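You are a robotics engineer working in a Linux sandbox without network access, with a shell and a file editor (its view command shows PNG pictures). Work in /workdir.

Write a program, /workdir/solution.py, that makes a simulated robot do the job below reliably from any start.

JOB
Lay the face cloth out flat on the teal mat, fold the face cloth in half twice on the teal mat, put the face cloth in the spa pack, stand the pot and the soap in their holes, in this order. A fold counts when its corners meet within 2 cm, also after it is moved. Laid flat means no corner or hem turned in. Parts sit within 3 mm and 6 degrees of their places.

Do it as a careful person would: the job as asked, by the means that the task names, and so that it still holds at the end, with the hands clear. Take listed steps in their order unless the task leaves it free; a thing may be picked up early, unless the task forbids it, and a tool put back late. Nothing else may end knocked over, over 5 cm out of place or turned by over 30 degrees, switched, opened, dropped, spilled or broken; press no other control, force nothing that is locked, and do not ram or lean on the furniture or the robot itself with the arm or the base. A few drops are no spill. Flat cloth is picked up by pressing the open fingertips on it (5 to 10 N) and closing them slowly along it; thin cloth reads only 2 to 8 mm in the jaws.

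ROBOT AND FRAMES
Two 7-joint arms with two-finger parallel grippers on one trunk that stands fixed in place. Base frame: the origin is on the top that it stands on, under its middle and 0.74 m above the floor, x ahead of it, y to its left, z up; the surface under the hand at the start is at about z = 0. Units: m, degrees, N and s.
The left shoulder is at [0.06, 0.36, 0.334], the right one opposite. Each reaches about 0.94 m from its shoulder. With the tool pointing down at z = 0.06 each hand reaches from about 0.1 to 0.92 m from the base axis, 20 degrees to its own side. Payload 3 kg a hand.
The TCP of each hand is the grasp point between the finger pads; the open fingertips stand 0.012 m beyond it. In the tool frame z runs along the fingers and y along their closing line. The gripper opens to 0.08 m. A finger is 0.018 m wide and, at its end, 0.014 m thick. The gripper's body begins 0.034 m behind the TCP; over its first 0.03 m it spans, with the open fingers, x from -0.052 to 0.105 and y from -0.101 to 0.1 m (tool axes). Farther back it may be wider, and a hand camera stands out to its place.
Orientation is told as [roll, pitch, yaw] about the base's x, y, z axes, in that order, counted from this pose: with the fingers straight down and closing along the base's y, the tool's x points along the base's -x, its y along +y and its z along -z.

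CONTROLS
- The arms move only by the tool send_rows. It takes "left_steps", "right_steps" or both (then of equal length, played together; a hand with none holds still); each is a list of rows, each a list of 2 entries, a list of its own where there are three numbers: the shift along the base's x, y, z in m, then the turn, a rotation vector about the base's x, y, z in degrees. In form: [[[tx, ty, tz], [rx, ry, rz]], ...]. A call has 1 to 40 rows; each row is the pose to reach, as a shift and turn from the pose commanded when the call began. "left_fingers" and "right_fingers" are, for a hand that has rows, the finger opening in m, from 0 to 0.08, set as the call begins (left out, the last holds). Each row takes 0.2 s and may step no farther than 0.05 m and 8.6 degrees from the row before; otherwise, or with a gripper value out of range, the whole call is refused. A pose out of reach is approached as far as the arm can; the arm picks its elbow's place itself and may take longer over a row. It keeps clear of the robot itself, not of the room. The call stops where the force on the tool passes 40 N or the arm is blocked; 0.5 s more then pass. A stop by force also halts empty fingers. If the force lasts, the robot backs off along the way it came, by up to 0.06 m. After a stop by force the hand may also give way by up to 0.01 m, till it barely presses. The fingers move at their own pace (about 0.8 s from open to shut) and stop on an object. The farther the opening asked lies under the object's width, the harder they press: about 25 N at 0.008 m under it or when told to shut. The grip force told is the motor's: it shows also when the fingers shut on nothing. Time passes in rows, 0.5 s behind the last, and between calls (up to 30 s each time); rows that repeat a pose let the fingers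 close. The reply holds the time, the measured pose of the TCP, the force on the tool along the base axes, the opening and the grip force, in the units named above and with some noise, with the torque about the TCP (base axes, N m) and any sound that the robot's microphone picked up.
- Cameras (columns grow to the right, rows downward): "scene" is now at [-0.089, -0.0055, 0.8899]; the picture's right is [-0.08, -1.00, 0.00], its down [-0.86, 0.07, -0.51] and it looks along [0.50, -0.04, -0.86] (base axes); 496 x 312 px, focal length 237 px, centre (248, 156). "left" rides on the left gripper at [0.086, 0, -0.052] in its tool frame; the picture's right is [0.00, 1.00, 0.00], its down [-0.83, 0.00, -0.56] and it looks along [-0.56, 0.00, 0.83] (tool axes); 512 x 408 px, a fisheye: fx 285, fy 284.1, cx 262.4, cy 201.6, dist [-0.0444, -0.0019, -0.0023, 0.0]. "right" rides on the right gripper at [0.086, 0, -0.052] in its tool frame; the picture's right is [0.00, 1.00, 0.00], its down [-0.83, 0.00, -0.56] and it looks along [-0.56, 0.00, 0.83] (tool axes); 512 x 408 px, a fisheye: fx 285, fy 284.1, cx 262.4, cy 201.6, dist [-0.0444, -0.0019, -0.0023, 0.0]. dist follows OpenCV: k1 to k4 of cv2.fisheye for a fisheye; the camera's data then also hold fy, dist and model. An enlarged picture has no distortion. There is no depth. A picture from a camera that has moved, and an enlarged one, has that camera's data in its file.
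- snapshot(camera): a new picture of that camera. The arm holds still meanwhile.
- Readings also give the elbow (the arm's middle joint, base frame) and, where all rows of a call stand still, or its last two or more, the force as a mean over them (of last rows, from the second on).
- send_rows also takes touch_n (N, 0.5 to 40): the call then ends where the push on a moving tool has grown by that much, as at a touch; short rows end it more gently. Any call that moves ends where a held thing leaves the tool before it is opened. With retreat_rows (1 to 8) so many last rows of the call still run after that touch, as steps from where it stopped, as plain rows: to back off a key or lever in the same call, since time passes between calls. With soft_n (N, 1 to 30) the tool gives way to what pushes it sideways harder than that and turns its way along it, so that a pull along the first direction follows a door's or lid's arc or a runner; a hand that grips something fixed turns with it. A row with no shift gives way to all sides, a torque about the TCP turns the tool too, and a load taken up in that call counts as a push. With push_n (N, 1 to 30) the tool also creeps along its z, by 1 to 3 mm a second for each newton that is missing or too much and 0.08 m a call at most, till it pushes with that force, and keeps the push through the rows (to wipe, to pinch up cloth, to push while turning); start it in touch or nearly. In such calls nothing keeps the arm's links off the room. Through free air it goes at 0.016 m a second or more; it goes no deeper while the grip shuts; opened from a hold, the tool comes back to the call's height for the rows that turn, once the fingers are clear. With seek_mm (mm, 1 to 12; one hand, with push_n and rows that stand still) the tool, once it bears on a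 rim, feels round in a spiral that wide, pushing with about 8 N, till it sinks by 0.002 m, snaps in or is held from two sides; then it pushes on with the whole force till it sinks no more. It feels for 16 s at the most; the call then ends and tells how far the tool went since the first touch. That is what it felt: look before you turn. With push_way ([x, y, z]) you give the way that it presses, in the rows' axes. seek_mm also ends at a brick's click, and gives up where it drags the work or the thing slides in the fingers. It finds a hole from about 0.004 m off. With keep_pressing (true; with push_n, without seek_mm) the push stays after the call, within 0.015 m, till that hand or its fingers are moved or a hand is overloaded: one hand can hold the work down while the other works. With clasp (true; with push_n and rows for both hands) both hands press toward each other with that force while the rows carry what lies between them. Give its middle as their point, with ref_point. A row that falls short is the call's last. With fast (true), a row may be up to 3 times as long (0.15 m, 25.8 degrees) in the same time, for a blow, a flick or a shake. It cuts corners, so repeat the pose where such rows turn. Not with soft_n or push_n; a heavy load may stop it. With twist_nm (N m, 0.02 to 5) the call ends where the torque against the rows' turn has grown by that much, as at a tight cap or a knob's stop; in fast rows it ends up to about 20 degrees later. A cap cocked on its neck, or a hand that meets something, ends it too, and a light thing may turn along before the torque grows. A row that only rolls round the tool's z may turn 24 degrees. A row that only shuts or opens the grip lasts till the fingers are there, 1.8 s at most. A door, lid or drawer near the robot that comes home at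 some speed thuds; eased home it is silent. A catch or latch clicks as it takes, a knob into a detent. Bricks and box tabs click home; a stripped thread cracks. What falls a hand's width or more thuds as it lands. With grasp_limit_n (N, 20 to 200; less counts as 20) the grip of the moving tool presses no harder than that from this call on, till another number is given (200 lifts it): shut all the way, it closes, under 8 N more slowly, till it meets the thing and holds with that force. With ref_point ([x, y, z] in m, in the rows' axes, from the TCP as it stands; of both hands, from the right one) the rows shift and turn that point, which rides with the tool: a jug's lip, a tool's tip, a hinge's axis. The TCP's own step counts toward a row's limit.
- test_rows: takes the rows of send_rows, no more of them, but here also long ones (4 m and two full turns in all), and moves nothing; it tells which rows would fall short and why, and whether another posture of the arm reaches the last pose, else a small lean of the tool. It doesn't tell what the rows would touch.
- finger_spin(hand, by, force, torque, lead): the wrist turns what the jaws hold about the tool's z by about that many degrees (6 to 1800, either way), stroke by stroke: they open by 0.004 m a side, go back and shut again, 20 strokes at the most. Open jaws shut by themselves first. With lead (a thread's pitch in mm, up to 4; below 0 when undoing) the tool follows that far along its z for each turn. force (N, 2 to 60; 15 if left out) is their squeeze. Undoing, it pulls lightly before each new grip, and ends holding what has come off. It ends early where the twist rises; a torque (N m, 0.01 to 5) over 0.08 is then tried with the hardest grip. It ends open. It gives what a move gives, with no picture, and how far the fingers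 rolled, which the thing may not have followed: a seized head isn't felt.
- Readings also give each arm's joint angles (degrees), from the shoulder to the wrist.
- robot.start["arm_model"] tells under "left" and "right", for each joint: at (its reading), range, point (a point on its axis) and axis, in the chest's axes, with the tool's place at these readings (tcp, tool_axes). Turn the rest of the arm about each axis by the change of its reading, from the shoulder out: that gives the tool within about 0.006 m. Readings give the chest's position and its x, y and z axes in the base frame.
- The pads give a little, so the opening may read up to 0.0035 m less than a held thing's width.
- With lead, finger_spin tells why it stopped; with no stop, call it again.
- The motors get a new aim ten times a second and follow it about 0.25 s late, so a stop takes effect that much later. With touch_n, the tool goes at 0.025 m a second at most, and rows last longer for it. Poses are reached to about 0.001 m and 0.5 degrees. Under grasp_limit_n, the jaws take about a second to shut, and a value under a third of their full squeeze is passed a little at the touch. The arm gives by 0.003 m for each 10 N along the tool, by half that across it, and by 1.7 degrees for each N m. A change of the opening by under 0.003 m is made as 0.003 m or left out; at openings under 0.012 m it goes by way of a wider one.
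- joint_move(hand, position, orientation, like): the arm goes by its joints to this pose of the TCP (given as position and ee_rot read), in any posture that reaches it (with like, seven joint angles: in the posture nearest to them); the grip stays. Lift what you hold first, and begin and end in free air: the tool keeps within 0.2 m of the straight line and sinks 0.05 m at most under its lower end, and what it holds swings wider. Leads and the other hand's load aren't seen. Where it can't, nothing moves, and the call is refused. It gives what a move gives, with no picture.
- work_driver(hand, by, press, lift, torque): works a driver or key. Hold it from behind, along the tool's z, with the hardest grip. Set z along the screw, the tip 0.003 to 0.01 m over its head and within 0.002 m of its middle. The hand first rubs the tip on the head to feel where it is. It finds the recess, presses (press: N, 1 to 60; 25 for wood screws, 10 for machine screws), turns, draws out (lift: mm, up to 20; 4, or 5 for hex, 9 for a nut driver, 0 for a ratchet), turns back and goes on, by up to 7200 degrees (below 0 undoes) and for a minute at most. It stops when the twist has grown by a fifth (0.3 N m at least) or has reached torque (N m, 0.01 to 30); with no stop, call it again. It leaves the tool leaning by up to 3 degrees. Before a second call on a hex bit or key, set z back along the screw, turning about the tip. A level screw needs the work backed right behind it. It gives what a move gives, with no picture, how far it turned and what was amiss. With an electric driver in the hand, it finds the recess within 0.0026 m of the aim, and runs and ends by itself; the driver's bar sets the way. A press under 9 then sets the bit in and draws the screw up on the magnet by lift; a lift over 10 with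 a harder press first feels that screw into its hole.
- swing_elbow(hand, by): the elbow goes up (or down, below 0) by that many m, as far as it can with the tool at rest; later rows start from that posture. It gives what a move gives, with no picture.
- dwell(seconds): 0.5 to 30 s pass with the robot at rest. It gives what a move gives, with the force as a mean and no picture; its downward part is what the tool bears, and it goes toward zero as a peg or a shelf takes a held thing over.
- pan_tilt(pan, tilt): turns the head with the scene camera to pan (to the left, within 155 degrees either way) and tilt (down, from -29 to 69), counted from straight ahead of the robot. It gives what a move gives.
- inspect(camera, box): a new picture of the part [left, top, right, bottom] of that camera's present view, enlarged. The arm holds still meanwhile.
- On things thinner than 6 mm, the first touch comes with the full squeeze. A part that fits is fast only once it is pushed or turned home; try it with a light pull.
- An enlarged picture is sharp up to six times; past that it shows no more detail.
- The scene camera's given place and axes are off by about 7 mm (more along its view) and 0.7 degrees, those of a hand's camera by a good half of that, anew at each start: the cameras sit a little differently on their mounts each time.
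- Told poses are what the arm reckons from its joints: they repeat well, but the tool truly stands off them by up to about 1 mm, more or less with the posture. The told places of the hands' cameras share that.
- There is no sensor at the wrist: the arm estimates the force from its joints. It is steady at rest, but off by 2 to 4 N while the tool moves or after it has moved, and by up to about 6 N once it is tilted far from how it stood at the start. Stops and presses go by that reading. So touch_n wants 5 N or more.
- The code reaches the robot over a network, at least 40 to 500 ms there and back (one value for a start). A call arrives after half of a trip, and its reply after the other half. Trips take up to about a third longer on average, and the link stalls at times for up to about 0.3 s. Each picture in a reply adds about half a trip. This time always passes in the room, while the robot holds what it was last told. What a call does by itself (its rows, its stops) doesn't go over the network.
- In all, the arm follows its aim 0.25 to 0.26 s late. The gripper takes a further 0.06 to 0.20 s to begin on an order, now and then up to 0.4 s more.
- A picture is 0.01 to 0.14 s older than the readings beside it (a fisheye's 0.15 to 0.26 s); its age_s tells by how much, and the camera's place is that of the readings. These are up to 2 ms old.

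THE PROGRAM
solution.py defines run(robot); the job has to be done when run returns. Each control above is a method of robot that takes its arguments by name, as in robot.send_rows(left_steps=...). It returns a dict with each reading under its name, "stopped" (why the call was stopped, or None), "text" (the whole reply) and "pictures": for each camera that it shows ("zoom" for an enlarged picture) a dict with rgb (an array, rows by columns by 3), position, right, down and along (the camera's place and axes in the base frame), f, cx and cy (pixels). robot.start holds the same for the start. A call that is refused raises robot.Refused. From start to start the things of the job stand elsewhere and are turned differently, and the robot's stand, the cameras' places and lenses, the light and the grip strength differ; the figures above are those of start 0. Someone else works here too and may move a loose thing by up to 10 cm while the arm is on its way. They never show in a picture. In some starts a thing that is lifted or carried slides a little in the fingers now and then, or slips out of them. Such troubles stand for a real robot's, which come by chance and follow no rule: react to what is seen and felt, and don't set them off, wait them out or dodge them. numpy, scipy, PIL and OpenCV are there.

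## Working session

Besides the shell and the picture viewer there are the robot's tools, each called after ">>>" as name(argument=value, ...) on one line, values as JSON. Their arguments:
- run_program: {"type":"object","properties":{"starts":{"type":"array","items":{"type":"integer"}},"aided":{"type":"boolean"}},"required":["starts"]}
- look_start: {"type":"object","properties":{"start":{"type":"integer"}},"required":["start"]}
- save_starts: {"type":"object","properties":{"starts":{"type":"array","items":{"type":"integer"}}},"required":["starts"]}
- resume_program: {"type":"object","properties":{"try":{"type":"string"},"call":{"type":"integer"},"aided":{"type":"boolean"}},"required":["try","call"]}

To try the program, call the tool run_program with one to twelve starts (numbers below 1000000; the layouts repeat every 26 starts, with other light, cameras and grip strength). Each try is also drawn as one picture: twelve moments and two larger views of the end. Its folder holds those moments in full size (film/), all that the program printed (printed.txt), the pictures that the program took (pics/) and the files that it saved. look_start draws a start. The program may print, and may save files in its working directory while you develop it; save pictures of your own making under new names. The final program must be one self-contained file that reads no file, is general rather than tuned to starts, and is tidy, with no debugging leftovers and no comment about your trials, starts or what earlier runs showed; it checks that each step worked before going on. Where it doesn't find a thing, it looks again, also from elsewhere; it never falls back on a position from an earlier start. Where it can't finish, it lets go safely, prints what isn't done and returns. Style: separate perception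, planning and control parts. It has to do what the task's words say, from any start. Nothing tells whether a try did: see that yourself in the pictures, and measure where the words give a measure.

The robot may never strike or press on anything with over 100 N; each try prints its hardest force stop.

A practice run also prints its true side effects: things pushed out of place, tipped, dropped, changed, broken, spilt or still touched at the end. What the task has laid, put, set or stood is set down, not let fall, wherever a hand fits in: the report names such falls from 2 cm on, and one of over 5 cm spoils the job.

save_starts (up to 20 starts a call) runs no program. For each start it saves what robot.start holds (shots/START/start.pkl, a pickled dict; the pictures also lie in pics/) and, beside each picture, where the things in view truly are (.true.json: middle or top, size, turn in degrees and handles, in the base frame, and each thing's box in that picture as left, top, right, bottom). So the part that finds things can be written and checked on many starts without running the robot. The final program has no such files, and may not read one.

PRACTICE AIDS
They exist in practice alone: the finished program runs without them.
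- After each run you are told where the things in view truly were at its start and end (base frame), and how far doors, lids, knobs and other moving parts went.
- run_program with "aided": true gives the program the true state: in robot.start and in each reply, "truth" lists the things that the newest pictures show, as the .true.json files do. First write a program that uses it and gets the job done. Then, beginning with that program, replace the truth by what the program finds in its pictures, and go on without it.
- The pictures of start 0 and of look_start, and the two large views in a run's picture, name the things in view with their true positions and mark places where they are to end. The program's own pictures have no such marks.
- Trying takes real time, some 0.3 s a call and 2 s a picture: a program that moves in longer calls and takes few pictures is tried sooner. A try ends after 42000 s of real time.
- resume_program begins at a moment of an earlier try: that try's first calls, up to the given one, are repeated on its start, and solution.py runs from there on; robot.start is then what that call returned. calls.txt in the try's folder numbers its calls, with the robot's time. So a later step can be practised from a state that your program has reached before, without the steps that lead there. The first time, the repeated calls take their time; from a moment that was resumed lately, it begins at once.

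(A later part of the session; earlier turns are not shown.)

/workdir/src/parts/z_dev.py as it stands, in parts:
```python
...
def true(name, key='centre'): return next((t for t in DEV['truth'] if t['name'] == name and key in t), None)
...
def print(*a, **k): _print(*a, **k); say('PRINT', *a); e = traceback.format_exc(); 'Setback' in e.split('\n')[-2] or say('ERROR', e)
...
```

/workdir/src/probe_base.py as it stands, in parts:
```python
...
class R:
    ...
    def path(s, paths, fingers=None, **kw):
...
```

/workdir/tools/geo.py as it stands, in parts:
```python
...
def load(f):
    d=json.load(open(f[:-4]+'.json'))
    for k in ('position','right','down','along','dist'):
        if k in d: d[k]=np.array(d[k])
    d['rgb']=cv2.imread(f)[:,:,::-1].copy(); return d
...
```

```bash
cd /workdir && cat src/parts/f_job.py
```

```text
# ======================================================================================
# The job
# ======================================================================================

class ClothWork:
    """Takes the cloth from its tray to the pack."""
    LAYS = 30
    GAP_LIMITS = (0.0185,) * 2 + (0.019,) * 3 + (0.0195,) * 7 + (FOLD_TOLERANCE,) * 3 + (np.inf,) * 2

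    def __init__(self, arms, lookout):
        self.arms, self.lookout = arms, lookout
        self.chance = np.random.default_rng(0)
        self.site = self.tray = self.pack = None
        self.tray_moved, self.tray_pushed = np.zeros(2), False
        self.last_held = []

    def choose_site(self):
        """A place near the mat's middle that leaves the fingers room beside the pack."""
        (x, y), self.pack = self.lookout.mat.centre, self.lookout.pack()
        beside_pack = self.pack.world(box_corners(PACK))[:, 1].min() - 0.195
        self.site = np.array([x, np.clip(beside_pack, y - 0.02, y + 0.01)])

    def see_tray(self):
        """Find the tray and note how far the last push took it; gives the cloth's outline if it is in there."""
        before = self.tray
        self.tray, cloth = self.lookout.tray()
        if self.tray_pushed:
            self.tray_moved += self.tray.centre - before.centre
        self.tray_pushed = False
        return cloth

    def shove_tray(self, wanted, tolerance):
        """Move the tray till the shift that is still wanted is small; gives the cloth's outline if it is in there."""
        cloth = self.see_tray()
        for _ in range(3):
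            shift = wanted()
            if length(shift) < tolerance:
                break
            path = shove_path(self.tray, shift)
            self.arms.visit('left', at_height(path[0], 0.065)['left'], 0.08)
            if not self.arms.feel_down(['left'], path[0]['left'][2]):
                self.tray_pushed = True
                self.lookout.last_seen['tray'] = replace(self.tray, centre=self.tray.centre + shift)
                with suppress(Setback):
                    self.arms.move(path, 0.02)
            cloth = self.see_tray()
        return cloth

    def clear_tray(self):
        return self.shove_tray(lambda: clearing_shift(self.tray, self.site), 0.011)

    def restore_tray(self):
        if length(self.tray_moved) > 0.025:
            self.shove_tray(lambda: -self.tray_moved, 0.025)
        if length(self.tray_moved) > 0.045:
            raise Setback('the tray is not back in its place')

    def set_down(self):
        """Lay whatever the hands still hold of the cloth on the mat."""
        holding = [hand for hand in HANDS if self.arms.holds(hand)]
        if holding:
            hand, other = holding[0], HANDS[holding[0] == 'left']
            with suppress(Setback):
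                self.arms.stay([other], 1, 0.05)
                self.arms.park([other])
            with suppress(Setback):
                self.drape(hand)

    def drape(self, hand):
        *lift, lay = draping_path(hand, self.arms.pose(hand), self.site)
        try:
            self.arms.carry(lift)
            self.arms.move([lay], 0.035)
        finally:
            self.let_go([hand])

    def let_go(self, hands, opening=0.05):
        self.arms.stay(hands, 1, opening)
        self.last_held = [self.arms.pose(hand)[:2] for hand in hands]

    def stretch(self, widest):
        """Draw the hands apart till the cloth between them is taut; gives the gap to keep."""
        left, right = self.arms.where(HANDS).values()
        self.arms.move([abreast((left + right)[:2] / 2, widest, left[2])], 0.005, touch_n=6)
        return length((self.arms.pose('left') - self.arms.pose('right'))[:2]) - 0.004

    def lay(self, way, gap, inset, release):
        start, *path = laying_path(self.site, way, gap, inset, release)
        self.arms.carry([start])
        self.arms.move(path, 0.035)
        self.let_go(HANDS)

    def take_near_corner(self, near, far, opening):
        """The left hand takes the cloth's corner in the tray's near left angle, if it can reach it."""
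        arms, tray = self.arms, self.tray
        arms.park(['right'])
        route = arms.first_in_reach(arms.route({'left': pose(near, 0.02, tray.yaw + turn, pitch)})
                                    for turn, pitch in ((-90, 0), (90, 0), (-90, 20), (90, -15)))
        if route is None:
            arms.park(['left'])
            return
        arms.travel(at_height(route[-1], 0.12), opening)
        outline = cloth_in_tray(arms.look('left'), tray)
        if outline is None or length(tray_grip(tray, outline, 1) - near) > 0.025:
            raise Setback('the cloth has moved')
        arms.pinch(route[-1], opening, inward=tray.centre)
        pulls = [[at_height(route[-1], 0.07), {'left': pose(aside_of(near, far), 0.10, tray.yaw - turn)}]
                 for turn in (110, 150, 190, 250)]
        arms.carry(arms.first_in_reach(pulls) or pulls[0], 0.03)

    def take_far_corner(self, far, opening):
        arms, tray = self.arms, self.tray
        arms.travel({'right': pose(far - tray.axes[1] * 0.03, 0.16, tray.yaw + 90)}, opening)
        outline = cloth_in_tray(arms.look('right'), tray)
        if outline and length(tray_grip(tray, outline, -1) - far) < 0.04:
            far = tray_grip(tray, outline, -1)
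        arms.pinch({'right': pose(far, 0, tray.yaw + 90)}, opening, inward=tray.centre)
        arms.carry([at_height(arms.where(['right']), 0.10)], 0.03)

    def lay_from_tray(self):
        """Take the two corners at the tray's left side, one after the other, and lay the cloth out."""
        outline = self.clear_tray()
        if outline is None:
            raise Setback('the cloth is not in the tray')
        near, far = tray_grip(self.tray, outline, 1), tray_grip(self.tray, outline, -1)
        self.take_near_corner(near, far, 0.036)
        self.take_far_corner(far, 0.04)
        if not self.arms.holds('left'):
            self.set_down()
            return
        left, right = (each[:2] for each in self.arms.where(HANDS).values())
        middle, gap, line = (left + right) / 2, length(left - right), nearest_turn(heading(left - right), 150)
        self.arms.carry([abreast(middle + (0.03, 0.04), gap, 0.22, line - 15),
                         abreast(middle + (0.05, 0.08), gap, 0.34, max(90, line - 35)),
                         abreast(self.site - X * 0.14, gap, 0.34)])
        self.lay(1, self.stretch(0.29), 0.04, 0.065)

    def walls(self):
        return np.vstack([self.tray.world(box_outline(TRAY)[0]), self.pack.world(box_outline(PACK)[0])])

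    def lay_again(self, outline, attempt, opening=0.036):
        """Take the cloth by what looks like a hem and lay it anew; failing that, draw it out by one corner."""
        arms = self.arms
        options = holds(outline, opening, self.walls(), self.last_held, lambda: self.chance.uniform(0, 0.3 * attempt))
        for hold in itertools.islice(options, 4 if outline.size[0] > 0.2 else 0):
            if arms.can_follow(arms.route(at_height(hold.waypoint, 0.02)) + lifting_path(hold, self.site)):
                self.last_held = [hold.left, hold.right]
                arms.pinch(hold.waypoint, opening, inward=outline.box.centre)
                hold = replace(hold, left=arms.pose('left')[:2], right=arms.pose('right')[:2])
                arms.carry(lifting_path(hold, self.site))
                gap = length(hold.left - hold.right) if hold.is_hem else self.stretch(0.31)
                self.lay(hold.laying_way, gap, 0.003 + opening / 2, 0.05)
                return
        self.draw_out(outline)

    def draw_out(self, outline, opening=0.036):
        for spot, jaw_line in loose_spots(outline, opening, self.walls(), lambda: self.chance.uniform(0, 0.15)):
            hand = 'left' if spot[1] > self.site[1] - 0.12 else 'right'
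            grip = {hand: pose(spot, 0.02, natural_yaw(hand, spot, heading(jaw_line) - 90, 180))}
            self.arms.make_way_for([hand])
            if self.arms.can_follow(self.arms.route(grip)):
                self.arms.pinch(grip, opening, inward=outline.box.centre)
                self.drape(hand)
                return
        raise Setback('the cloth lies out of reach')

    def lies_on_site(self, corners):
        frame = square_frame(corners)
        return abs(frame.yaw) < 20 and all(self.lookout.mat.covers(corner, (MAT, MAT)) for corner in corners)

    def flatten(self, outline):
        """Lay the cloth out till it is seen to lie flat on the mat; gives its outline and corners."""
        areas = []
        for attempt in itertools.count():
            corners = outline and flat_corners(outline, 0.004 * (attempt > 3))
            if corners is not None and self.lies_on_site(corners):
                return outline, corners
            if attempt == self.LAYS:
                raise Setback('the cloth does not lie flat')
            areas.append(outline.area / CLOTH ** 2 if outline else 0)
            try:
                if outline is None or self.tray is None or self.tray.covers(outline.box.centre, TRAY):
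                    self.lay_from_tray()
                elif has_stalled(areas):
                    areas.clear()
                    self.draw_out(outline)
                else:
                    self.lay_again(outline, attempt)
            except Setback:
                self.set_down()
            outline = self.lookout.cloth(self.site)[0]

    def fold_once(self, outline, corners, frame):
        """Fold the flat cloth in half; gives the frame in which the strip should then lie."""
        grip, lift, lay = first_fold(outline, corners, frame, self.site)
        strip = Frame(self.site, 180 * round(frame.yaw / 180))
        self.arms.pinch(grip, 0.04)
        self.arms.carry(lift, 0.03)
        self.arms.move(lay, 0.025)
        self.let_go(HANDS)
        self.arms.shift(HANDS, raised(-0.05 * strip.axes[0], 0.002))
        return strip

    def fold_twice(self, place, side):
        """Check the first fold and make the second; gives the frame in which the square should then lie."""
        for opening in (0.052, 0.06):
            strip = self.lookout.strip(place)
            check_strip(strip)
            self.arms.park(['right'])
            grip, path = second_fold(strip, side, opening)
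            try:
                self.arms.pinch(grip, opening, 10, least=0.0068)
            except Setback:
                continue
            self.arms.move(path, 0.02)
            self.let_go(['left'], opening + 0.018)
            return Frame(strip.frame.world((0, -side * 0.085)), strip.frame.yaw)
        raise Setback('the fingers do not catch both layers of the strip')

    def smooth(self, square, side):
        above, down, along, up = smoothing_path(square, side)
        self.arms.visit('left', above['left'], 0.04)
        self.arms.move([down], 0.012)
        self.arms.move([along], 0.005)
        self.arms.move([up])

    def settle(self, place, side, limit):
        """Stroke the square smooth where its top has curled back; gives its frame and the gap between its corners."""
        for strokes_left in (2, 1, 0):
            square = self.lookout.square(place)
            check_square(square)
            gap = np.inf if square.is_curled() else self.lookout.corners(square, -side).gap_on_mat()
            if gap < 0.03 or not strokes_left:
                break
            self.smooth(square, side)
            place = square.frame
        if gap > limit:
            raise Setback('the corners do not meet after the second fold')
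        return square.frame, gap

    def stow(self, place, side):
        """Take the square into the pack; gives the frame in which it should then lie."""
        self.pack = self.lookout.pack()
        bay = bay_frame(self.pack)
        grip, peel = stowing_grip(self.lookout.square(place), side)
        over, *draw = stowing_path(bay, side)
        self.arms.pinch(grip, 0.08, 12, least=0.012)
        self.arms.carry([*peel, over], 0.035)
        self.arms.move(draw, 0.015)
        self.arms.unpinch('left', 0.06, -0.012 * bay.axes[0])
        return Frame(bay.centre, bay.yaw + side * 90, BAY_FLOOR)

    def check_stowed(self, place, side, limit):
        """The square must lie in the bay and still be folded; gives the gap between its corners."""
        self.pack = self.lookout.pack()
        square = self.lookout.square(place)
        check_square(square)
        check_in_bay(square, self.pack)
        gap = self.lookout.corners(square, -side).gap_in_pack()
        if gap > limit:
            raise Setback('the corners do not meet in the pack')
        return gap

    def carry_out(self):
        """Flatten, fold, fold and stow; whatever comes out badly sends the cloth back to the first step.

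        The first rounds leave a margin for errors of sight, and the last ones keep the folds as they come.
        """
        self.choose_site()
        trouble = None
        for limit in self.GAP_LIMITS:
            outline, corners = self.flatten(trouble and self.lookout.cloth(self.site)[0])
            frame, side = folding_order(outline, corners)
            try:
                place = self.fold_twice(self.fold_once(outline, corners, frame), side)
                place, gap = self.settle(place, side, limit)
                gap = max(gap, self.check_stowed(self.stow(place, side), side, limit))
            except Setback as setback:
                trouble = setback
                self.set_down()
                continue
            if gap > FOLD_TOLERANCE:
                print('Not done: the cloth is in the pack, but its corners are not seen to meet within 2 cm')
            return
        raise trouble


class PartWork:
    """Stands the pot or the soap in its hole."""
    TRIES = 14

    def __init__(self, arms, lookout, part):
        self.arms, self.lookout, self.part = arms, lookout, part
        self.pack = None
        self.misses = 0

    def is_in(self, hand):
        return self.arms.holds(hand) and self.arms.width(hand) > self.part.height - 0.005

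    def note_at(self, hand):
        self.lookout.last_seen[self.part.name] = Frame(self.arms.pose(hand)[:2])

    def walls(self):
        return self.pack.world(box_outline(PACK)[0])

    def obstacles(self):
        points = [self.walls()]
        if self.part is POT:
            with suppress(Setback):
                points.append(self.lookout.part(SOAP).world(SOAP.outline()[0]))
        return np.vstack(points)

    def can_lift_from(self, hand, path):
        self.arms.make_way_for([hand])
        return self.arms.can_follow([*self.arms.route(path[0]), *path[1:], at_least(path[-1], SAFE_HEIGHT)])

    def choose_grasp(self, frame, obstacles, opening):
        """A hand and its yaw for the upright part, if any is in reach."""
        liked = seating_yaw(self.pack, self.part)
        return next(((hand, yaw) for hand in HANDS
                     for yaw in grasping_yaws(hand, self.part, frame, obstacles, opening, liked)
                     if self.can_lift_from(hand, grasping_path(hand, frame, yaw))), None)

    def choose_righting(self, lie):
        """The best grip that is in reach, if there is any; after a miss, the next one."""
        options = rightings(lie, self.walls())
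        skip = self.misses % max(len(options), 1)
        return next(((hand, righting) for hand in HANDS for righting in options[skip:] + options[:skip]
                     if self.can_lift_from(hand, solo(hand, righting.grip))), None)

    def grasp(self, hand, narrowest, widest):
        self.arms.stay([hand], 3, 0, grasp_limit_n=20)
        if not narrowest < self.arms.width(hand) < widest:
            self.let_go(hand, max(widest - self.arms.width(hand), 0.008))
            raise Setback(f'the fingers missed the {self.part.name}')

    def pick(self, hand, frame, yaw, opening):
        """Grasp the part; gives how it is seen to sit in the fingers."""
        arms, part = self.arms, self.part
        arms.travel(grasping_path(hand, frame, yaw)[0])
        frame, share = fit_part([arms.look(hand)], part, frame)
        if not part.is_round:
            yaw = nearest_turn(frame.yaw - 90, yaw, 180)
        arms.move(grasping_path(hand, frame, yaw)[1:2], opening=opening)
        again, share_again = fit_part([arms.look(hand)], part, frame)
        if min(share, share_again) < 0.45 or length(again.centre - frame.centre) > 0.006:
            raise Setback(f'the {part.name} has moved')
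        arms.feel_down([hand], frame.z + GRIP_HEIGHT)
        if arms.pose(hand)[2] > frame.z + GRIP_HEIGHT + 0.005:
            raise Setback(f'the fingers do not fit round the {part.name}')
        self.grasp(hand, part.size[0] - 0.004, part.size[0] + 0.004)
        return self.lookout.held(hand, part)

    def sink(self):
        """Lower the part till it bears on something; gives how far it then stands above the hole's floor."""
        seated = HOLE_FLOOR + GRIP_HEIGHT
        self.arms.feel_down(['left'], seated - 0.002)
        return self.arms.pose('left')[2] - seated

    def rub_in(self):
        """Press the part down and move it to and fro along the jaws, so that an end on the rim slips off."""
        here = self.arms.pose('left')
        self.arms.send(solo('left', *[here + (*unit(here[3]) * shift, 0, 0, 0, 0)
                                      for shift in (0, 0.002, 0.004, 0.002, -0.001, -0.004, -0.002, 0)]), push_n=6)

    def insert(self, grasped):
        arms, part = self.arms, self.part
        here, yaw = arms.pose('left'), seating_yaw(self.pack, part)
        places = way_to_hole(self.pack, part, here[:2])
        arms.carry(carrying_path('left', places, here[3], yaw), 0.03)
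        held = self.lookout.held('left', part)
        slide = 0.0 if held is None or grasped is None else held[0] - grasped[0]
        goal = places[-1] - unit(yaw) * slide * (abs(slide) > 0.0025)
        arms.move(solo('left', pose(goal, 0.06, yaw)), 0.01)
        proud = self.sink()
        if proud > 0.009:
            arms.stay(['left'], 3, push_n=8, seek_mm=5)
            proud = self.sink()
        if proud > 0.003:
            self.rub_in()
            proud = self.sink()
        if proud > 0.009:
            raise Setback(f'the {part.name} does not go into its hole')
        self.let_go('left')

    def let_go(self, hand, widen=0.008):
        self.note_at(hand)
        self.arms.stay([hand], 3, min(self.arms.width(hand) + widen, 0.08))
        self.arms.rise([hand], 0.04)

    def set_on_mat(self, hand, righting=None):
        """Set the held part down where the left hand takes it with ease, righting it if it was taken askew."""
        arms = self.arms
        here, handy = arms.pose(hand), self.lookout.mat.world((-0.08, 0.08))
        places, yaw = [here[:2], handy], heading(handy - SHOULDER[hand])
        if self.pack.covers(here[:2], PACK):
            places[1:] = way_to_hole(self.pack, self.part, handy)[-2::-1]
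        grip_height = righting.grip_height if righting else lambda pitch: GRIP_HEIGHT
        try:
            arms.carry(carrying_path(hand, places, here[3], yaw, grip_height(0)), 0.03)
            if righting:
                turns = [righting.turning_path(hand, handy, inward) for inward in (-35, -70, 0)]
                arms.carry(arms.first_in_reach(turns) or turns[0][:1], 0.02)
        finally:
            if self.is_in(hand):
                arms.feel_down([hand], grip_height(arms.pose(hand)[4]) - 0.005)
            self.let_go(hand, 0.012)

    def stand_up(self, hand, righting):
        """Take the part as it lies and stand it on the mat; tells whether the fingers had room to take it."""
        arms = self.arms
        self.misses += 1
        arms.travel(at_height({hand: righting.grip}, righting.lie.top[2] + 0.024), righting.opening)
        if arms.feel_down([hand], righting.grip[2]):
            arms.rise([hand], 0.002)
        righting = replace(righting, grip=arms.pose(hand))
        if not righting.bites:
            return False
        self.grasp(hand, self.part.height - 0.005, righting.opening - 0.002)
        self.misses = 0
        self.set_on_mat(hand, righting)
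        return True

    def nudge(self, lie):
        arms, path = self.arms, nudging_path(lie, self.pack, self.walls())
        arms.visit('left', path[0] + (0, 0, 0.03, 0, 0, 0), 0)
        if arms.feel_down(['left'], path[0][2] - 0.015):
            level = [at_height(waypoint, arms.pose('left')[2]) for waypoint in solo('left', *path)]
            arms.send(level, push_n=7, push_way=[0, 0, -1])
        arms.rise(['left'], 0.04)
        self.note_at('left')

    def is_seated(self):
        """Whether the part is seen at its hole and its top is felt to be as low as it belongs."""
        arms, part, pack = self.arms, self.part, self.pack
        hole, yaw = pack.world(part.hole), seating_yaw(pack, part)
        frame, share = fit_part([self.lookout.close_up(hole, yaw)], part, Frame(hole, pack.yaw, HOLE_FLOOR))
        if share < 0.4 or length(frame.centre - hole) > 0.008:
            return False
        top = HOLE_FLOOR + part.height + FINGERTIP
        arms.move(solo('left', pose(hole, top + 0.025, yaw)), opening=0)
        touched = arms.feel_down(['left'], top - 0.004)
        felt = arms.pose('left')[2]
        arms.rise(['left'], 0.04)
        return touched and felt < top + 0.003

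    def bring_home(self):
        """Take the part from where it stands on the table; tells whether it sits in its hole afterwards."""
        part = self.part
        obstacles, frame = self.obstacles(), self.lookout.part(part)
        self.pack = self.lookout.hole(self.pack, part)
        opening = part.size[0] + 0.018
        choice = self.choose_grasp(frame, obstacles, opening)
        if choice is None:
            self.nudge(Lie.upright(part, frame))
            return False
        hand, yaw = choice
        grasped = self.pick(hand, frame, yaw, opening)
        if hand == 'right':
            self.set_on_mat(hand)
            return False
        self.insert(grasped)
        return self.is_seated()

    def try_again(self):
        """See how the part has come to lie and go on from there; tells whether it sits in its hole afterwards."""
        lie = self.lookout.lie(self.part)
        is_upright = lie.tilt < 20
        if is_upright and length(lie.centre - self.pack.world(self.part.hole)) < 0.008 and self.is_seated():
            return True
        has_room = not self.pack.covers(lie.centre, np.array(PACK) + 0.10)
        if is_upright and has_room and lie.middle[2] < self.part.height / 2 + 0.009:
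            return self.bring_home()
        choice = self.choose_righting(lie)
        if choice is None or not self.stand_up(*choice):
            self.nudge(lie)
        return False

    def recover(self):
        """Set down what is still held, note where a lost part fell, and ease the arm's posture."""
        for hand in HANDS:
            if self.is_in(hand):
                with suppress(Setback):
                    self.set_on_mat(hand)
            elif self.arms.shut[hand] and self.arms.pose(hand)[2] < SAFE_HEIGHT:
                self.note_at(hand)
        with suppress(Setback):
            self.arms.unwind('left')

    def carry_out(self):
        trouble = None
        for attempt in [self.bring_home] + [self.try_again] * self.TRIES:
            try:
                self.pack = self.lookout.pack()
                if attempt():
                    return
            except Setback as setback:
                trouble = setback
                self.recover()
        raise trouble or Setback(f'the {self.part.name} does not sit in its hole')


def work_through(*steps):
    """Do the steps in their order; where one fails, stop and tell what is left undone."""
    for index, (name, step) in enumerate(steps):
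        try:
            step()
        except Exception as trouble:
            print(f'Not done: {name} ({trouble})', *(f'Not done: {later}' for later, _ in steps[index + 1:]), sep='\n')
            return


def run(robot):
    arms = Arms(robot)
    lookout = Lookout(arms)
    cloth = ClothWork(arms, lookout)
    work_through(('find the mat', lookout.survey),
                 ('lay out, fold and stow the cloth', cloth.carry_out),
                 ('stand the pot in its hole', PartWork(arms, lookout, POT).carry_out),
                 ('stand the soap in its hole', PartWork(arms, lookout, SOAP).carry_out))
    work_through(('put the tray back', cloth.restore_tray))
    work_through(('take the hands clear', arms.park))
```

```bash
cd /workdir && cat src/x65.py; echo ------; cat src/x59.py; echo ------; cat src/x63.py; echo -----; cat tools/build.sh; echo ----; cat tools/seq.py; echo ----; cat tools/r60.py; ls runs 2>/dev/null | tail -5; ls
```

```text
def run(robot):
    arms = Arms(robot)
    print([l for l in robot.start['text'].split('\n') if not l.startswith(('right', 'chest', 'head'))])
    model = robot.start.get('arm_model')
    here = arms.pose('left')
    print('here', np.round(here, 3).tolist())
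    def test(name, *poses):
        rows = as_rows(arms.fill_in(solo('left', *poses), 0.02, 8)[:40], arms.where(['left']))
        print(name, '->', robot.test_rows(**rows)['text'][:230].replace('\n', ' | '))
    up = 0.2 - here[2]
    test('up', here + (0, 0, up, 0, 0, 0))
    test('up 1cm', here + (0, 0, 0.01, 0, 0, 0))
    test('down 1cm', here + (0, 0, -0.01, 0, 0, 0))
    out = heading(here[:2] - SHOULDER['left'])
    for a in (0, 45, 90, 180, -90, -45):
        test(f'slant {a} 0.4', here + (*unit(out + a) * 0.4 * up, up, 0, 0, 0))
    for ratio in (1, 2):
        first = here + (*unit(out) * 0.02 * ratio, 0.02, 0, 0, 0)
        test(f'out {ratio}', first, first + (*unit(out) * 0.05, up - 0.02, 0, 0, 0))
    test('out level', here + (*unit(out) * 0.03, 0, 0, 0, 0))
    for name, turn in (('yaw+', (30, 0, 0)), ('yaw-', (-30, 0, 0)), ('pitch+', (0, 20, 0)), ('pitch-', (0, -20, 0)), ('roll+', (0, 0, 20)), ('roll-', (0, 0, -20))):
        test(name, here + (0, 0, 0.04, *turn), here + (0, 0, up, *turn))
------


def run(robot):
    arms = Arms(robot)
    robot.start['left_joint angles'] = [12.3, 0.5, 4.6, 131.4, -0.1, 48.1, 17.0]
    plain = arms.call
    def call(control, **arguments):
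        reply = plain(control, **arguments)
        print(control, np.round(arms.pose('left'), 3), np.round(arms.pose('right'), 3), reply.get('stopped'), 'short' in reply['text'])
        return reply
    arms.call = call
    arms.shut['right'] = True
    cloth = ClothWork(arms, Lookout(arms))
    cloth.site = np.array([0.5, -0.11])
    cloth.set_down()
    arms.park()
------


def _run(robot):
    arms = Arms(robot)
    lookout = Lookout(arms)
    work_through(('find the mat', lookout.survey),
                 ('stand the pot in its hole', PartWork(arms, lookout, POT).carry_out),
                 ('stand the soap in its hole', PartWork(arms, lookout, SOAP).carry_out))
    work_through(('take the hands clear', arms.park))
-----
#!/bin/bash
# build.sh [extra files]: solution.py = parts a..y + extras
cd /workdir; cat src/parts/[a-y]_*.py "$@" > solution.py; python3 -m py_compile solution.py && wc -l solution.py
----
import sys
L=[l.split() for l in open(sys.argv[1]+'/calls.txt')]
L=[l for l in L if l and l[0].isdigit()]
a,b=int(sys.argv[2]),int(sys.argv[3]); t=0; out=[]
for l in L:
    n,tt,c=int(l[0]),float(l[1]),l[3]
    if a<=n<=b: out.append({'send_rows':'%d:%.1f'%(n,tt-t),'dwell':'','snapshot':'[P%d@%.0f]'%(n,tt),'inspect':'z','test_rows':'t','joint_move':'<<JM%d>>'%n}.get(c,c))
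    t=tt
print(' '.join(o for o in out if o))
----
import numpy as np
# start: corners, pack start, pack end(yaw), pot, soap(yaw), tray start, tray end
D={
2003:([[0.613,0.225,0.013],[0.616,0.23,0.018],[0.607,0.224,0.027],[0.612,0.227,0.007]],(0.567,0.345),(0.568,0.345,90),(0.621,0.448,0.024),(0.534,0.448,0.022,90),(0.292,-0.28),(0.292,-0.276)),
2005:([[0.64,0.227,0.011],[0.644,0.231,0.022],[0.633,0.233,0.027],[0.642,0.241,0.007]],(0.579,0.343),(0.579,0.343,87),(0.636,0.444,0.024),(0.548,0.447,0.022,87),(0.413,-0.246),(0.409,-0.248)),
2007:([[0.648,0.488,0.012],[0.651,0.482,0.021],[0.636,0.484,0.025],[0.653,0.478,0.007]],(0.571,0.375),(0.571,0.375,-99),(0.503,0.282,0.024),(0.59,0.268,0.022,-100),(0.38,-0.299),(0.38,-0.299)),
2009:([[0.621,0.208,0.013],[0.623,0.211,0.022],[0.609,0.216,0.029],[0.618,0.218,0.008]],(0.578,0.337),(0.578,0.337,91),(0.628,0.441,0.024),(0.542,0.439,0.022,92),(0.47,-0.231),(0.468,-0.233)),
2010:([[0.606,0.379,0.011],[0.596,0.368,0.007],[0.602,0.375,0.027],[0.613,0.376,0.02]],(0.565,0.345),(0.562,0.342,88),(0.618,0.444,0.024),(0.532,0.447,0.022,-92),(0.41,-0.316),(0.41,-0.316)),
2012:([[0.614,0.385,0.01],[0.617,0.376,0.02],[0.604,0.373,0.025],[0.613,0.375,0.007]],(0.562,0.343),(0.565,0.346,85),(0.626,0.444,0.024),(0.539,0.452,0.022,-95),(0.337,-0.284),(0.34,-0.286)),
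2013:([[0.623,0.338,0.01],[0.621,0.349,0.007],[0.619,0.347,0.031],[0.626,0.346,0.019]],(0.578,0.383),(0.578,0.383,-86),(0.534,0.276,0.024),(0.621,0.283,0.022,94),(0.451,-0.255),(0.452,-0.251)),
2014:([[0.632,0.377,0.012],[0.624,0.368,0.007],[0.631,0.376,0.025],[0.64,0.376,0.019]],(0.581,0.339),(0.581,0.339,94),(0.626,0.445,0.024),(0.539,0.439,0.022,94),(0.361,-0.245),(0.367,-0.245)),
2016:([[0.605,0.397,0.008],[0.614,0.395,0.017],[0.599,0.393,0.025],[0.611,0.381,0.007]],(0.567,0.345),(0.568,0.346,90),(0.619,0.449,0.024),(0.532,0.448,0.022,90),(0.405,-0.22),(0.402,-0.216)),
2018:([[0.633,0.377,0.012],[0.637,0.367,0.018],[0.626,0.368,0.024],[0.633,0.374,0.007]],(0.568,0.337),(0.568,0.337,91),(0.619,0.441,0.024),(0.531,0.44,0.022,91),(0.429,-0.299),(0.435,-0.319)),
2020:([[0.591,0.217,0.011],[0.583,0.223,0.007],[0.583,0.223,0.024],[0.6,0.221,0.02]],(0.547,0.336),(0.549,0.337,88),(0.606,0.438,0.024),(0.519,0.44,0.022,88),(0.426,-0.277),(0.424,-0.28)),
2022:([[0.623,0.392,0.008],[0.632,0.387,0.019],[0.617,0.39,0.022],[0.631,0.376,0.007]],(0.583,0.343),(0.58,0.344,86),(0.64,0.443,0.024),(0.552,0.448,0.022,-94),(0.386,-0.279),(0.388,-0.291)),
}
for s,(c,p0,p,pot,so,t0,t1) in D.items():
    c=np.array(c); a=np.radians(p[2]); A=np.array([[np.cos(a),np.sin(a)],[-np.sin(a),np.cos(a)]])
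    off=lambda q,h:np.linalg.norm(A@(np.array(q[:2])-p[:2])-h)*1000
    print(s,'gap xy %.1f 3d %.1f | pot %.1f z %.3f | soap %.1f z %.3f turn %d | pack moved %.0f tray %.0f'%(max(np.hypot(*(a-b)[:2]) for a in c for b in c)*1000,max(np.linalg.norm(a-b) for a in c for b in c)*1000,off(pot,(0.1033,-0.0516)),pot[2],off(so,(0.1033,0.036)),so[2],(so[3]-p[2]+90)%180-90,np.hypot(p[0]-p0[0],p[1]-p0[1])*1000,np.hypot(t0[0]-t1[0],t0[1]-t1[1])*1000))
064_start3038
064_start3040
064_start3041
065_start3037
066_start3018
__pycache__
keep
lab
pics
queue.txt
runs
shots
solution.py
src
start0
tools
view
```

```bash
cd /workdir && cat runs/065_start3037/printed.txt; echo; cat runs/066_start3018/printed.txt; echo; python3 tools/seq.py runs/064_start3037 330 460; echo; python3 tools/seq.py runs/064_start3018 440 580; cat runs/064_start3037/printed.txt runs/064_start3018/printed.txt; ls runs/064_start3037
```

```text
['t: 642.6', 'left_position: [0.3323, 0.3332, 0.0684]', 'left_ee_rot: [0.2, 5.0, -81.2]', 'left_contact_force: [0.9, -1.5, 1.2]', 'left_torque: [0.01, 0.12, 0.01]', 'left_width: 0.0512', 'left_grip_force: 0.1', 'left_joint angles: [-114.1, 2.2, 110.4, 173.7, -44.2, 10.1, -41.2]', 'left_elbow: [0.137, 0.3762, 0.651]', "left hand out of reach, approached as far as the arm can: row 4 (row 4: the arm would meet the robot's body; short by 0.014 m and 5.0 degrees)", "left joints allow a turn about the tool's z of: [20.0, -160.0]"]
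here [0.332, 0.333, 0.068, -81.2, 5.0, 0.2]
up -> left hand would fall short: row 1, 2, 3, 4, 5, 6, 7 (row 1: the arm would meet the robot's body; short by 0.018 m and 0.0 degrees; another posture of the arm reaches the last pose)
up 1cm -> left hand would fall short: row 1 (row 1: the arm would meet the robot's body; short by 0.009 m and 0.0 degrees; another posture of the arm reaches the last pose)
down 1cm -> left hand would fall short: row 1 (row 1: joint 4 at its end (1 is at the shoulder); short by 0.01 m and 0.0 degrees; another posture of the arm reaches the last pose)
slant 0 0.4 -> every row is in reach
slant 45 0.4 -> left hand would fall short: row 1, 2, 3, 4, 5, 6, 7, 8 (row 1: the arm would meet the robot's body; short by 0.015 m and 0.0 degrees; another posture of the arm reaches the last pose)
slant 90 0.4 -> left hand would fall short: row 1, 2, 3, 4, 5, 6, 7, 8 (row 1: the arm would meet the robot's body; short by 0.017 m and 0.0 degrees; another posture of the arm reaches the last pose)
slant 180 0.4 -> left hand would fall short: row 1, 2, 3, 4, 5, 6, 7, 8 (row 1: the arm would meet the robot's body; short by 0.017 m and 0.0 degrees; no clear posture reaches the last pose from here; it does with the tool turned by [-2.0, 15.0, 1
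slant -90 0.4 -> left hand would fall short: row 1, 2, 3, 4, 5, 6, 7, 8 (row 1: the arm would meet the robot's body; short by 0.016 m and 0.0 degrees; another posture of the arm reaches the last pose)
slant -45 0.4 -> left hand would fall short: row 1, 2, 3, 4, 5, 6, 7, 8 (row 1: the arm would meet the robot's body; short by 0.014 m and 0.0 degrees; another posture of the arm reaches the last pose)
out 1 -> every row is in reach
out 2 -> every row is in reach
out level -> every row is in reach
yaw+ -> every row is in reach
yaw- -> left hand would fall short: row 1, 2, 3, 4, 5, 6, 7, 8, 9 (row 1: the arm would meet the robot's body; short by 0.009 m and 7.0 degrees; another posture of the arm reaches the last pose)
pitch+ -> left hand would fall short: row 1, 2, 3, 4, 5, 6, 7, 8 (row 1: the arm would meet the robot's body; short by 0.012 m and 6.0 degrees; another posture of the arm reaches the last pose)
pitch- -> left hand would fall short: row 1, 2, 3, 4, 5, 6, 7, 8 (row 1: the arm would meet the robot's body; short by 0.013 m and 7.0 degrees; another posture of the arm reaches the last pose)
roll+ -> left hand would fall short: row 1, 2, 3, 4, 5, 6, 7, 8 (row 1: the arm would meet the robot's body; short by 0.012 m and 6.0 degrees; another posture of the arm reaches the last pose)
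roll- -> every row is in reach

['t: 999.5', 'left_position: [0.3471, 0.3205, 0.0653]', 'left_ee_rot: [0.0, -0.1, 37.2]', 'left_contact_force: [1.2, 0.4, -1.2]', 'left_torque: [0.12, 0.31, -0.23]', 'left_width: 0.0448', 'left_grip_force: 0.1', 'left_joint angles: [-49.7, 2.2, 51.3, 173.7, -20.0, 5.1, 58.6]', 'left_elbow: [0.1498, 0.367, 0.6479]', 'left hand out of reach, approached as far as the arm can: row 1 (row 1: joint 4 at its end (1 is at the shoulder); short by 0.033 m and 0.0 degrees)', "left joints allow a turn about the tool's z of: [0.0, -60.0]"]
here [0.347, 0.32, 0.065, 37.2, -0.1, 0.0]
up -> left hand would fall short: row 1, 2, 3, 4, 5, 6, 7 (row 1: joint 4 at its end (1 is at the shoulder); short by 0.019 m and 0.0 degrees; another posture of the arm reaches the last pose)
up 1cm -> left hand would fall short: row 1 (row 1: joint 4 at its end (1 is at the shoulder); short by 0.01 m and 0.0 degrees; another posture of the arm reaches the last pose)
down 1cm -> every row is in reach
slant 0 0.4 -> left hand would fall short: row 1, 2, 3 (row 1: joint 4 at its end (1 is at the shoulder); short by 0.016 m and 0.0 degrees; another posture of the arm reaches the last pose)
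slant 45 0.4 -> left hand would fall short: row 1, 2, 3 (row 1: joint 4 at its end (1 is at the shoulder); short by 0.016 m and 0.0 degrees; another posture of the arm reaches the last pose)
slant 90 0.4 -> left hand would fall short: row 1, 2, 3, 4, 5, 6, 7, 8 (row 1: joint 4 at its end (1 is at the shoulder); short by 0.018 m and 0.0 degrees; another posture of the arm reaches the last pose)
slant 180 0.4 -> left hand would fall short: row 1, 2, 3, 4, 5, 6, 7, 8 (row 1: joint 4 at its end (1 is at the shoulder); short by 0.018 m and 0.0 degrees; no clear posture reaches the last pose from here; it does with the tool turned by [-12.0, 
slant -90 0.4 -> left hand would fall short: row 1, 2, 3, 4, 5, 6, 7, 8 (row 1: joint 4 at its end (1 is at the shoulder); short by 0.018 m and 0.0 degrees; another posture of the arm reaches the last pose)
slant -45 0.4 -> left hand would fall short: row 1, 2, 3 (row 1: joint 4 at its end (1 is at the shoulder); short by 0.016 m and 0.0 degrees; another posture of the arm reaches the last pose)
out 1 -> every row is in reach
out 2 -> every row is in reach
out level -> every row is in reach
yaw+ -> left hand would fall short: row 1, 2, 3, 4, 5, 6, 7, 8, 9 (row 1: joint 4 at its end (1 is at the shoulder); short by 0.01 m and 7.0 degrees; another posture of the arm reaches the last pose)
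yaw- -> left hand would fall short: row 1, 2, 3, 4, 5, 6, 7, 8, 9 (row 1: joint 4 at its end (1 is at the shoulder); short by 0.01 m and 7.0 degrees; another posture of the arm reaches the last pose)
pitch+ -> left hand would fall short: row 1, 2, 3 (row 1: joint 4 at its end (1 is at the shoulder); short by 0.013 m and 6.0 degrees; another posture of the arm reaches the last pose)
pitch- -> left hand would fall short: row 1, 2, 3, 4, 5, 6, 7, 8 (row 1: the arm would meet the robot's body; short by 0.013 m and 7.0 degrees; another posture of the arm reaches the last pose)
roll+ -> every row is in reach
roll- -> left hand would fall short: row 1, 2, 3, 4, 5, 6, 7, 8 (row 1: joint 4 at its end (1 is at the shoulder); short by 0.013 m and 7.0 degrees; another posture of the arm reaches the last pose)

[P331@579] 332:1.3 [P334@582] [P335@582] 336:1.6 [P338@584] 339:2.0 [P341@588] 342:3.6 [P344@592] t 346:1.7 [P348@595] 349:1.4 [P351@598] 352:2.8 353:2.4 [P355@604] 356:3.0 [P358@608] 359:1.0 360:2.6 361:1.4 362:1.0 363:1.5 [P365@617] 366:1.5 367:2.7 368:0.9 369:3.8 [P371@627] 372:2.3 [P374@631] 375:1.5 [P377@633] 378:2.1 [P380@636] t 382:2.8 [P384@640] 385:2.2 386:0.8 387:0.8 388:0.7 389:0.8 390:0.8 391:0.7 392:0.8 [P394@649] [P395@650] 396:1.0 397:0.7 398:0.8 399:0.8 [P401@654] 402:1.0 403:0.8 404:0.7 405:0.8 406:0.8 407:0.8 408:0.7 409:0.8 410:0.8 411:0.7 412:0.8 [P414@664] [P415@664] 416:1.0 417:0.8 418:0.8 419:0.8 [P421@668] 422:1.0 423:0.8 424:0.7 425:0.8 426:0.8 427:0.8 428:0.7 429:0.8 430:0.7 431:0.8 432:0.8 [P434@678] [P435@679] 436:1.0 437:0.8 438:0.7 439:0.8 [P441@683] 442:1.0 443:0.8 444:0.8 445:0.7 446:0.8 447:0.8 448:0.8 449:0.7 450:0.8 451:0.8 452:0.8 [P454@693] [P455@693] 456:1.0 457:0.9 458:0.7 459:0.8

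[P440@896] [P441@896] 442:2.7 [P444@901] 445:2.7 [P447@905] [P448@906] 449:2.2 [P451@910] 452:1.6 [P454@913] 455:2.7 [P457@917] t 459:2.4 [P461@922] 462:2.0 [P464@926] 465:3.1 466:2.3 [P468@933] 469:3.1 [P471@938] 472:1.4 473:3.0 474:1.6 475:1.3 476:1.9 [P478@948] 479:2.2 480:2.9 481:1.2 482:3.9 [P484@960] 485:2.7 [P487@965] 488:2.5 [P490@969] 491:2.3 [P493@973] t 495:2.0 [P497@977] 498:2.3 [P500@982] 501:3.2 502:2.3 [P504@989] 505:1.7 506:1.2 507:3.7 508:1.7 509:1.5 510:1.0 511:1.1 512:1.7 513:1.1 514:1.1 515:1.0 516:1.0 [P518@1008] [P519@1009] 520:1.3 521:1.1 522:1.3 523:1.0 524:1.0 525:1.1 526:1.1 527:1.1 528:1.1 529:1.0 530:1.0 [P532@1023] [P533@1024] 534:1.4 535:1.2 536:1.0 537:1.1 538:1.0 539:1.1 540:1.0 541:1.0 542:1.1 543:1.0 544:1.1 [P546@1037] [P547@1038] 548:1.3 549:1.1 550:1.1 551:1.0 552:1.1 553:1.0 554:1.1 555:1.1 556:1.0 557:1.2 558:1.0 [P560@1052] [P561@1052] 562:1.3 563:1.1 564:1.0 565:1.1 566:1.0 567:1.2 568:1.0 569:1.1 570:1.0 571:1.0 572:1.1 [P574@1066] [P575@1067] 576:1.4 577:1.1 578:1.1 579:1.2 580:1.0
Not done: stand the soap in its hole (the left hand does not come up from the table)
Not done: put the tray back (the left hand does not come up from the table)
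Not done: take the hands clear (the left hand does not come up from the table)
Not done: stand the soap in its hole (the left hand does not come up from the table)
Not done: put the tray back (the left hand does not come up from the table)
Not done: take the hands clear (the left hand does not come up from the table)
calls.txt
film
film.png
pics
printed.txt
solution.py
```

```bash
cd /workdir && python3 - <<'E'
import json,glob,os,numpy as np
rows={}
for d in sorted(glob.glob('shots/*')):
    s=int(os.path.basename(d))
    things={}
    for f in glob.glob(d+'/pics/*.true.json'):
        j=json.load(open(f))
        L=j if isinstance(j,list) else j.get('things',j)
        for t in (L if isinstance(L,list) else L.values()):
            if isinstance(t,dict): things[t.get('name')]=t
    rows[s]=things
s=sorted(rows)[0]; print(len(rows)); print({k:v for k,v in rows[s].items() if 'soap' in k})
for s in sorted(rows,key=lambda s:(s%26,s)):
    out=[]
    for k,t in rows[s].items():
        if k and ('soap' in k or 'pot' in k) and 'hole' not in k and 'place' not in k:
            p=t.get('middle') or t.get('top') or t.get('position')
            out.append('%s (%.3f %.3f) d=%.3f yaw %s'%(k,p[0],p[1],np.hypot(p[0]-0.06,p[1]-0.36),t.get('turn') or t.get('turn_deg')))
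    print(s%26,s,' | '.join(sorted(out)))
E
```

```text
94
{'boxed soap': {'name': 'boxed soap', 'centre': [0.375, 0.302, 0.014], 'size': [0.033, 0.085, 0.027], 'yaw': 14.0, 'tilt': 0, 'foot_top_z': [0.0, 0.027], 'box': [308, -66, 420, 4]}}Traceback (most recent call last):
  File "<stdin>", line 18, in <module>
TypeError: 'NoneType' object is not subscriptable
```

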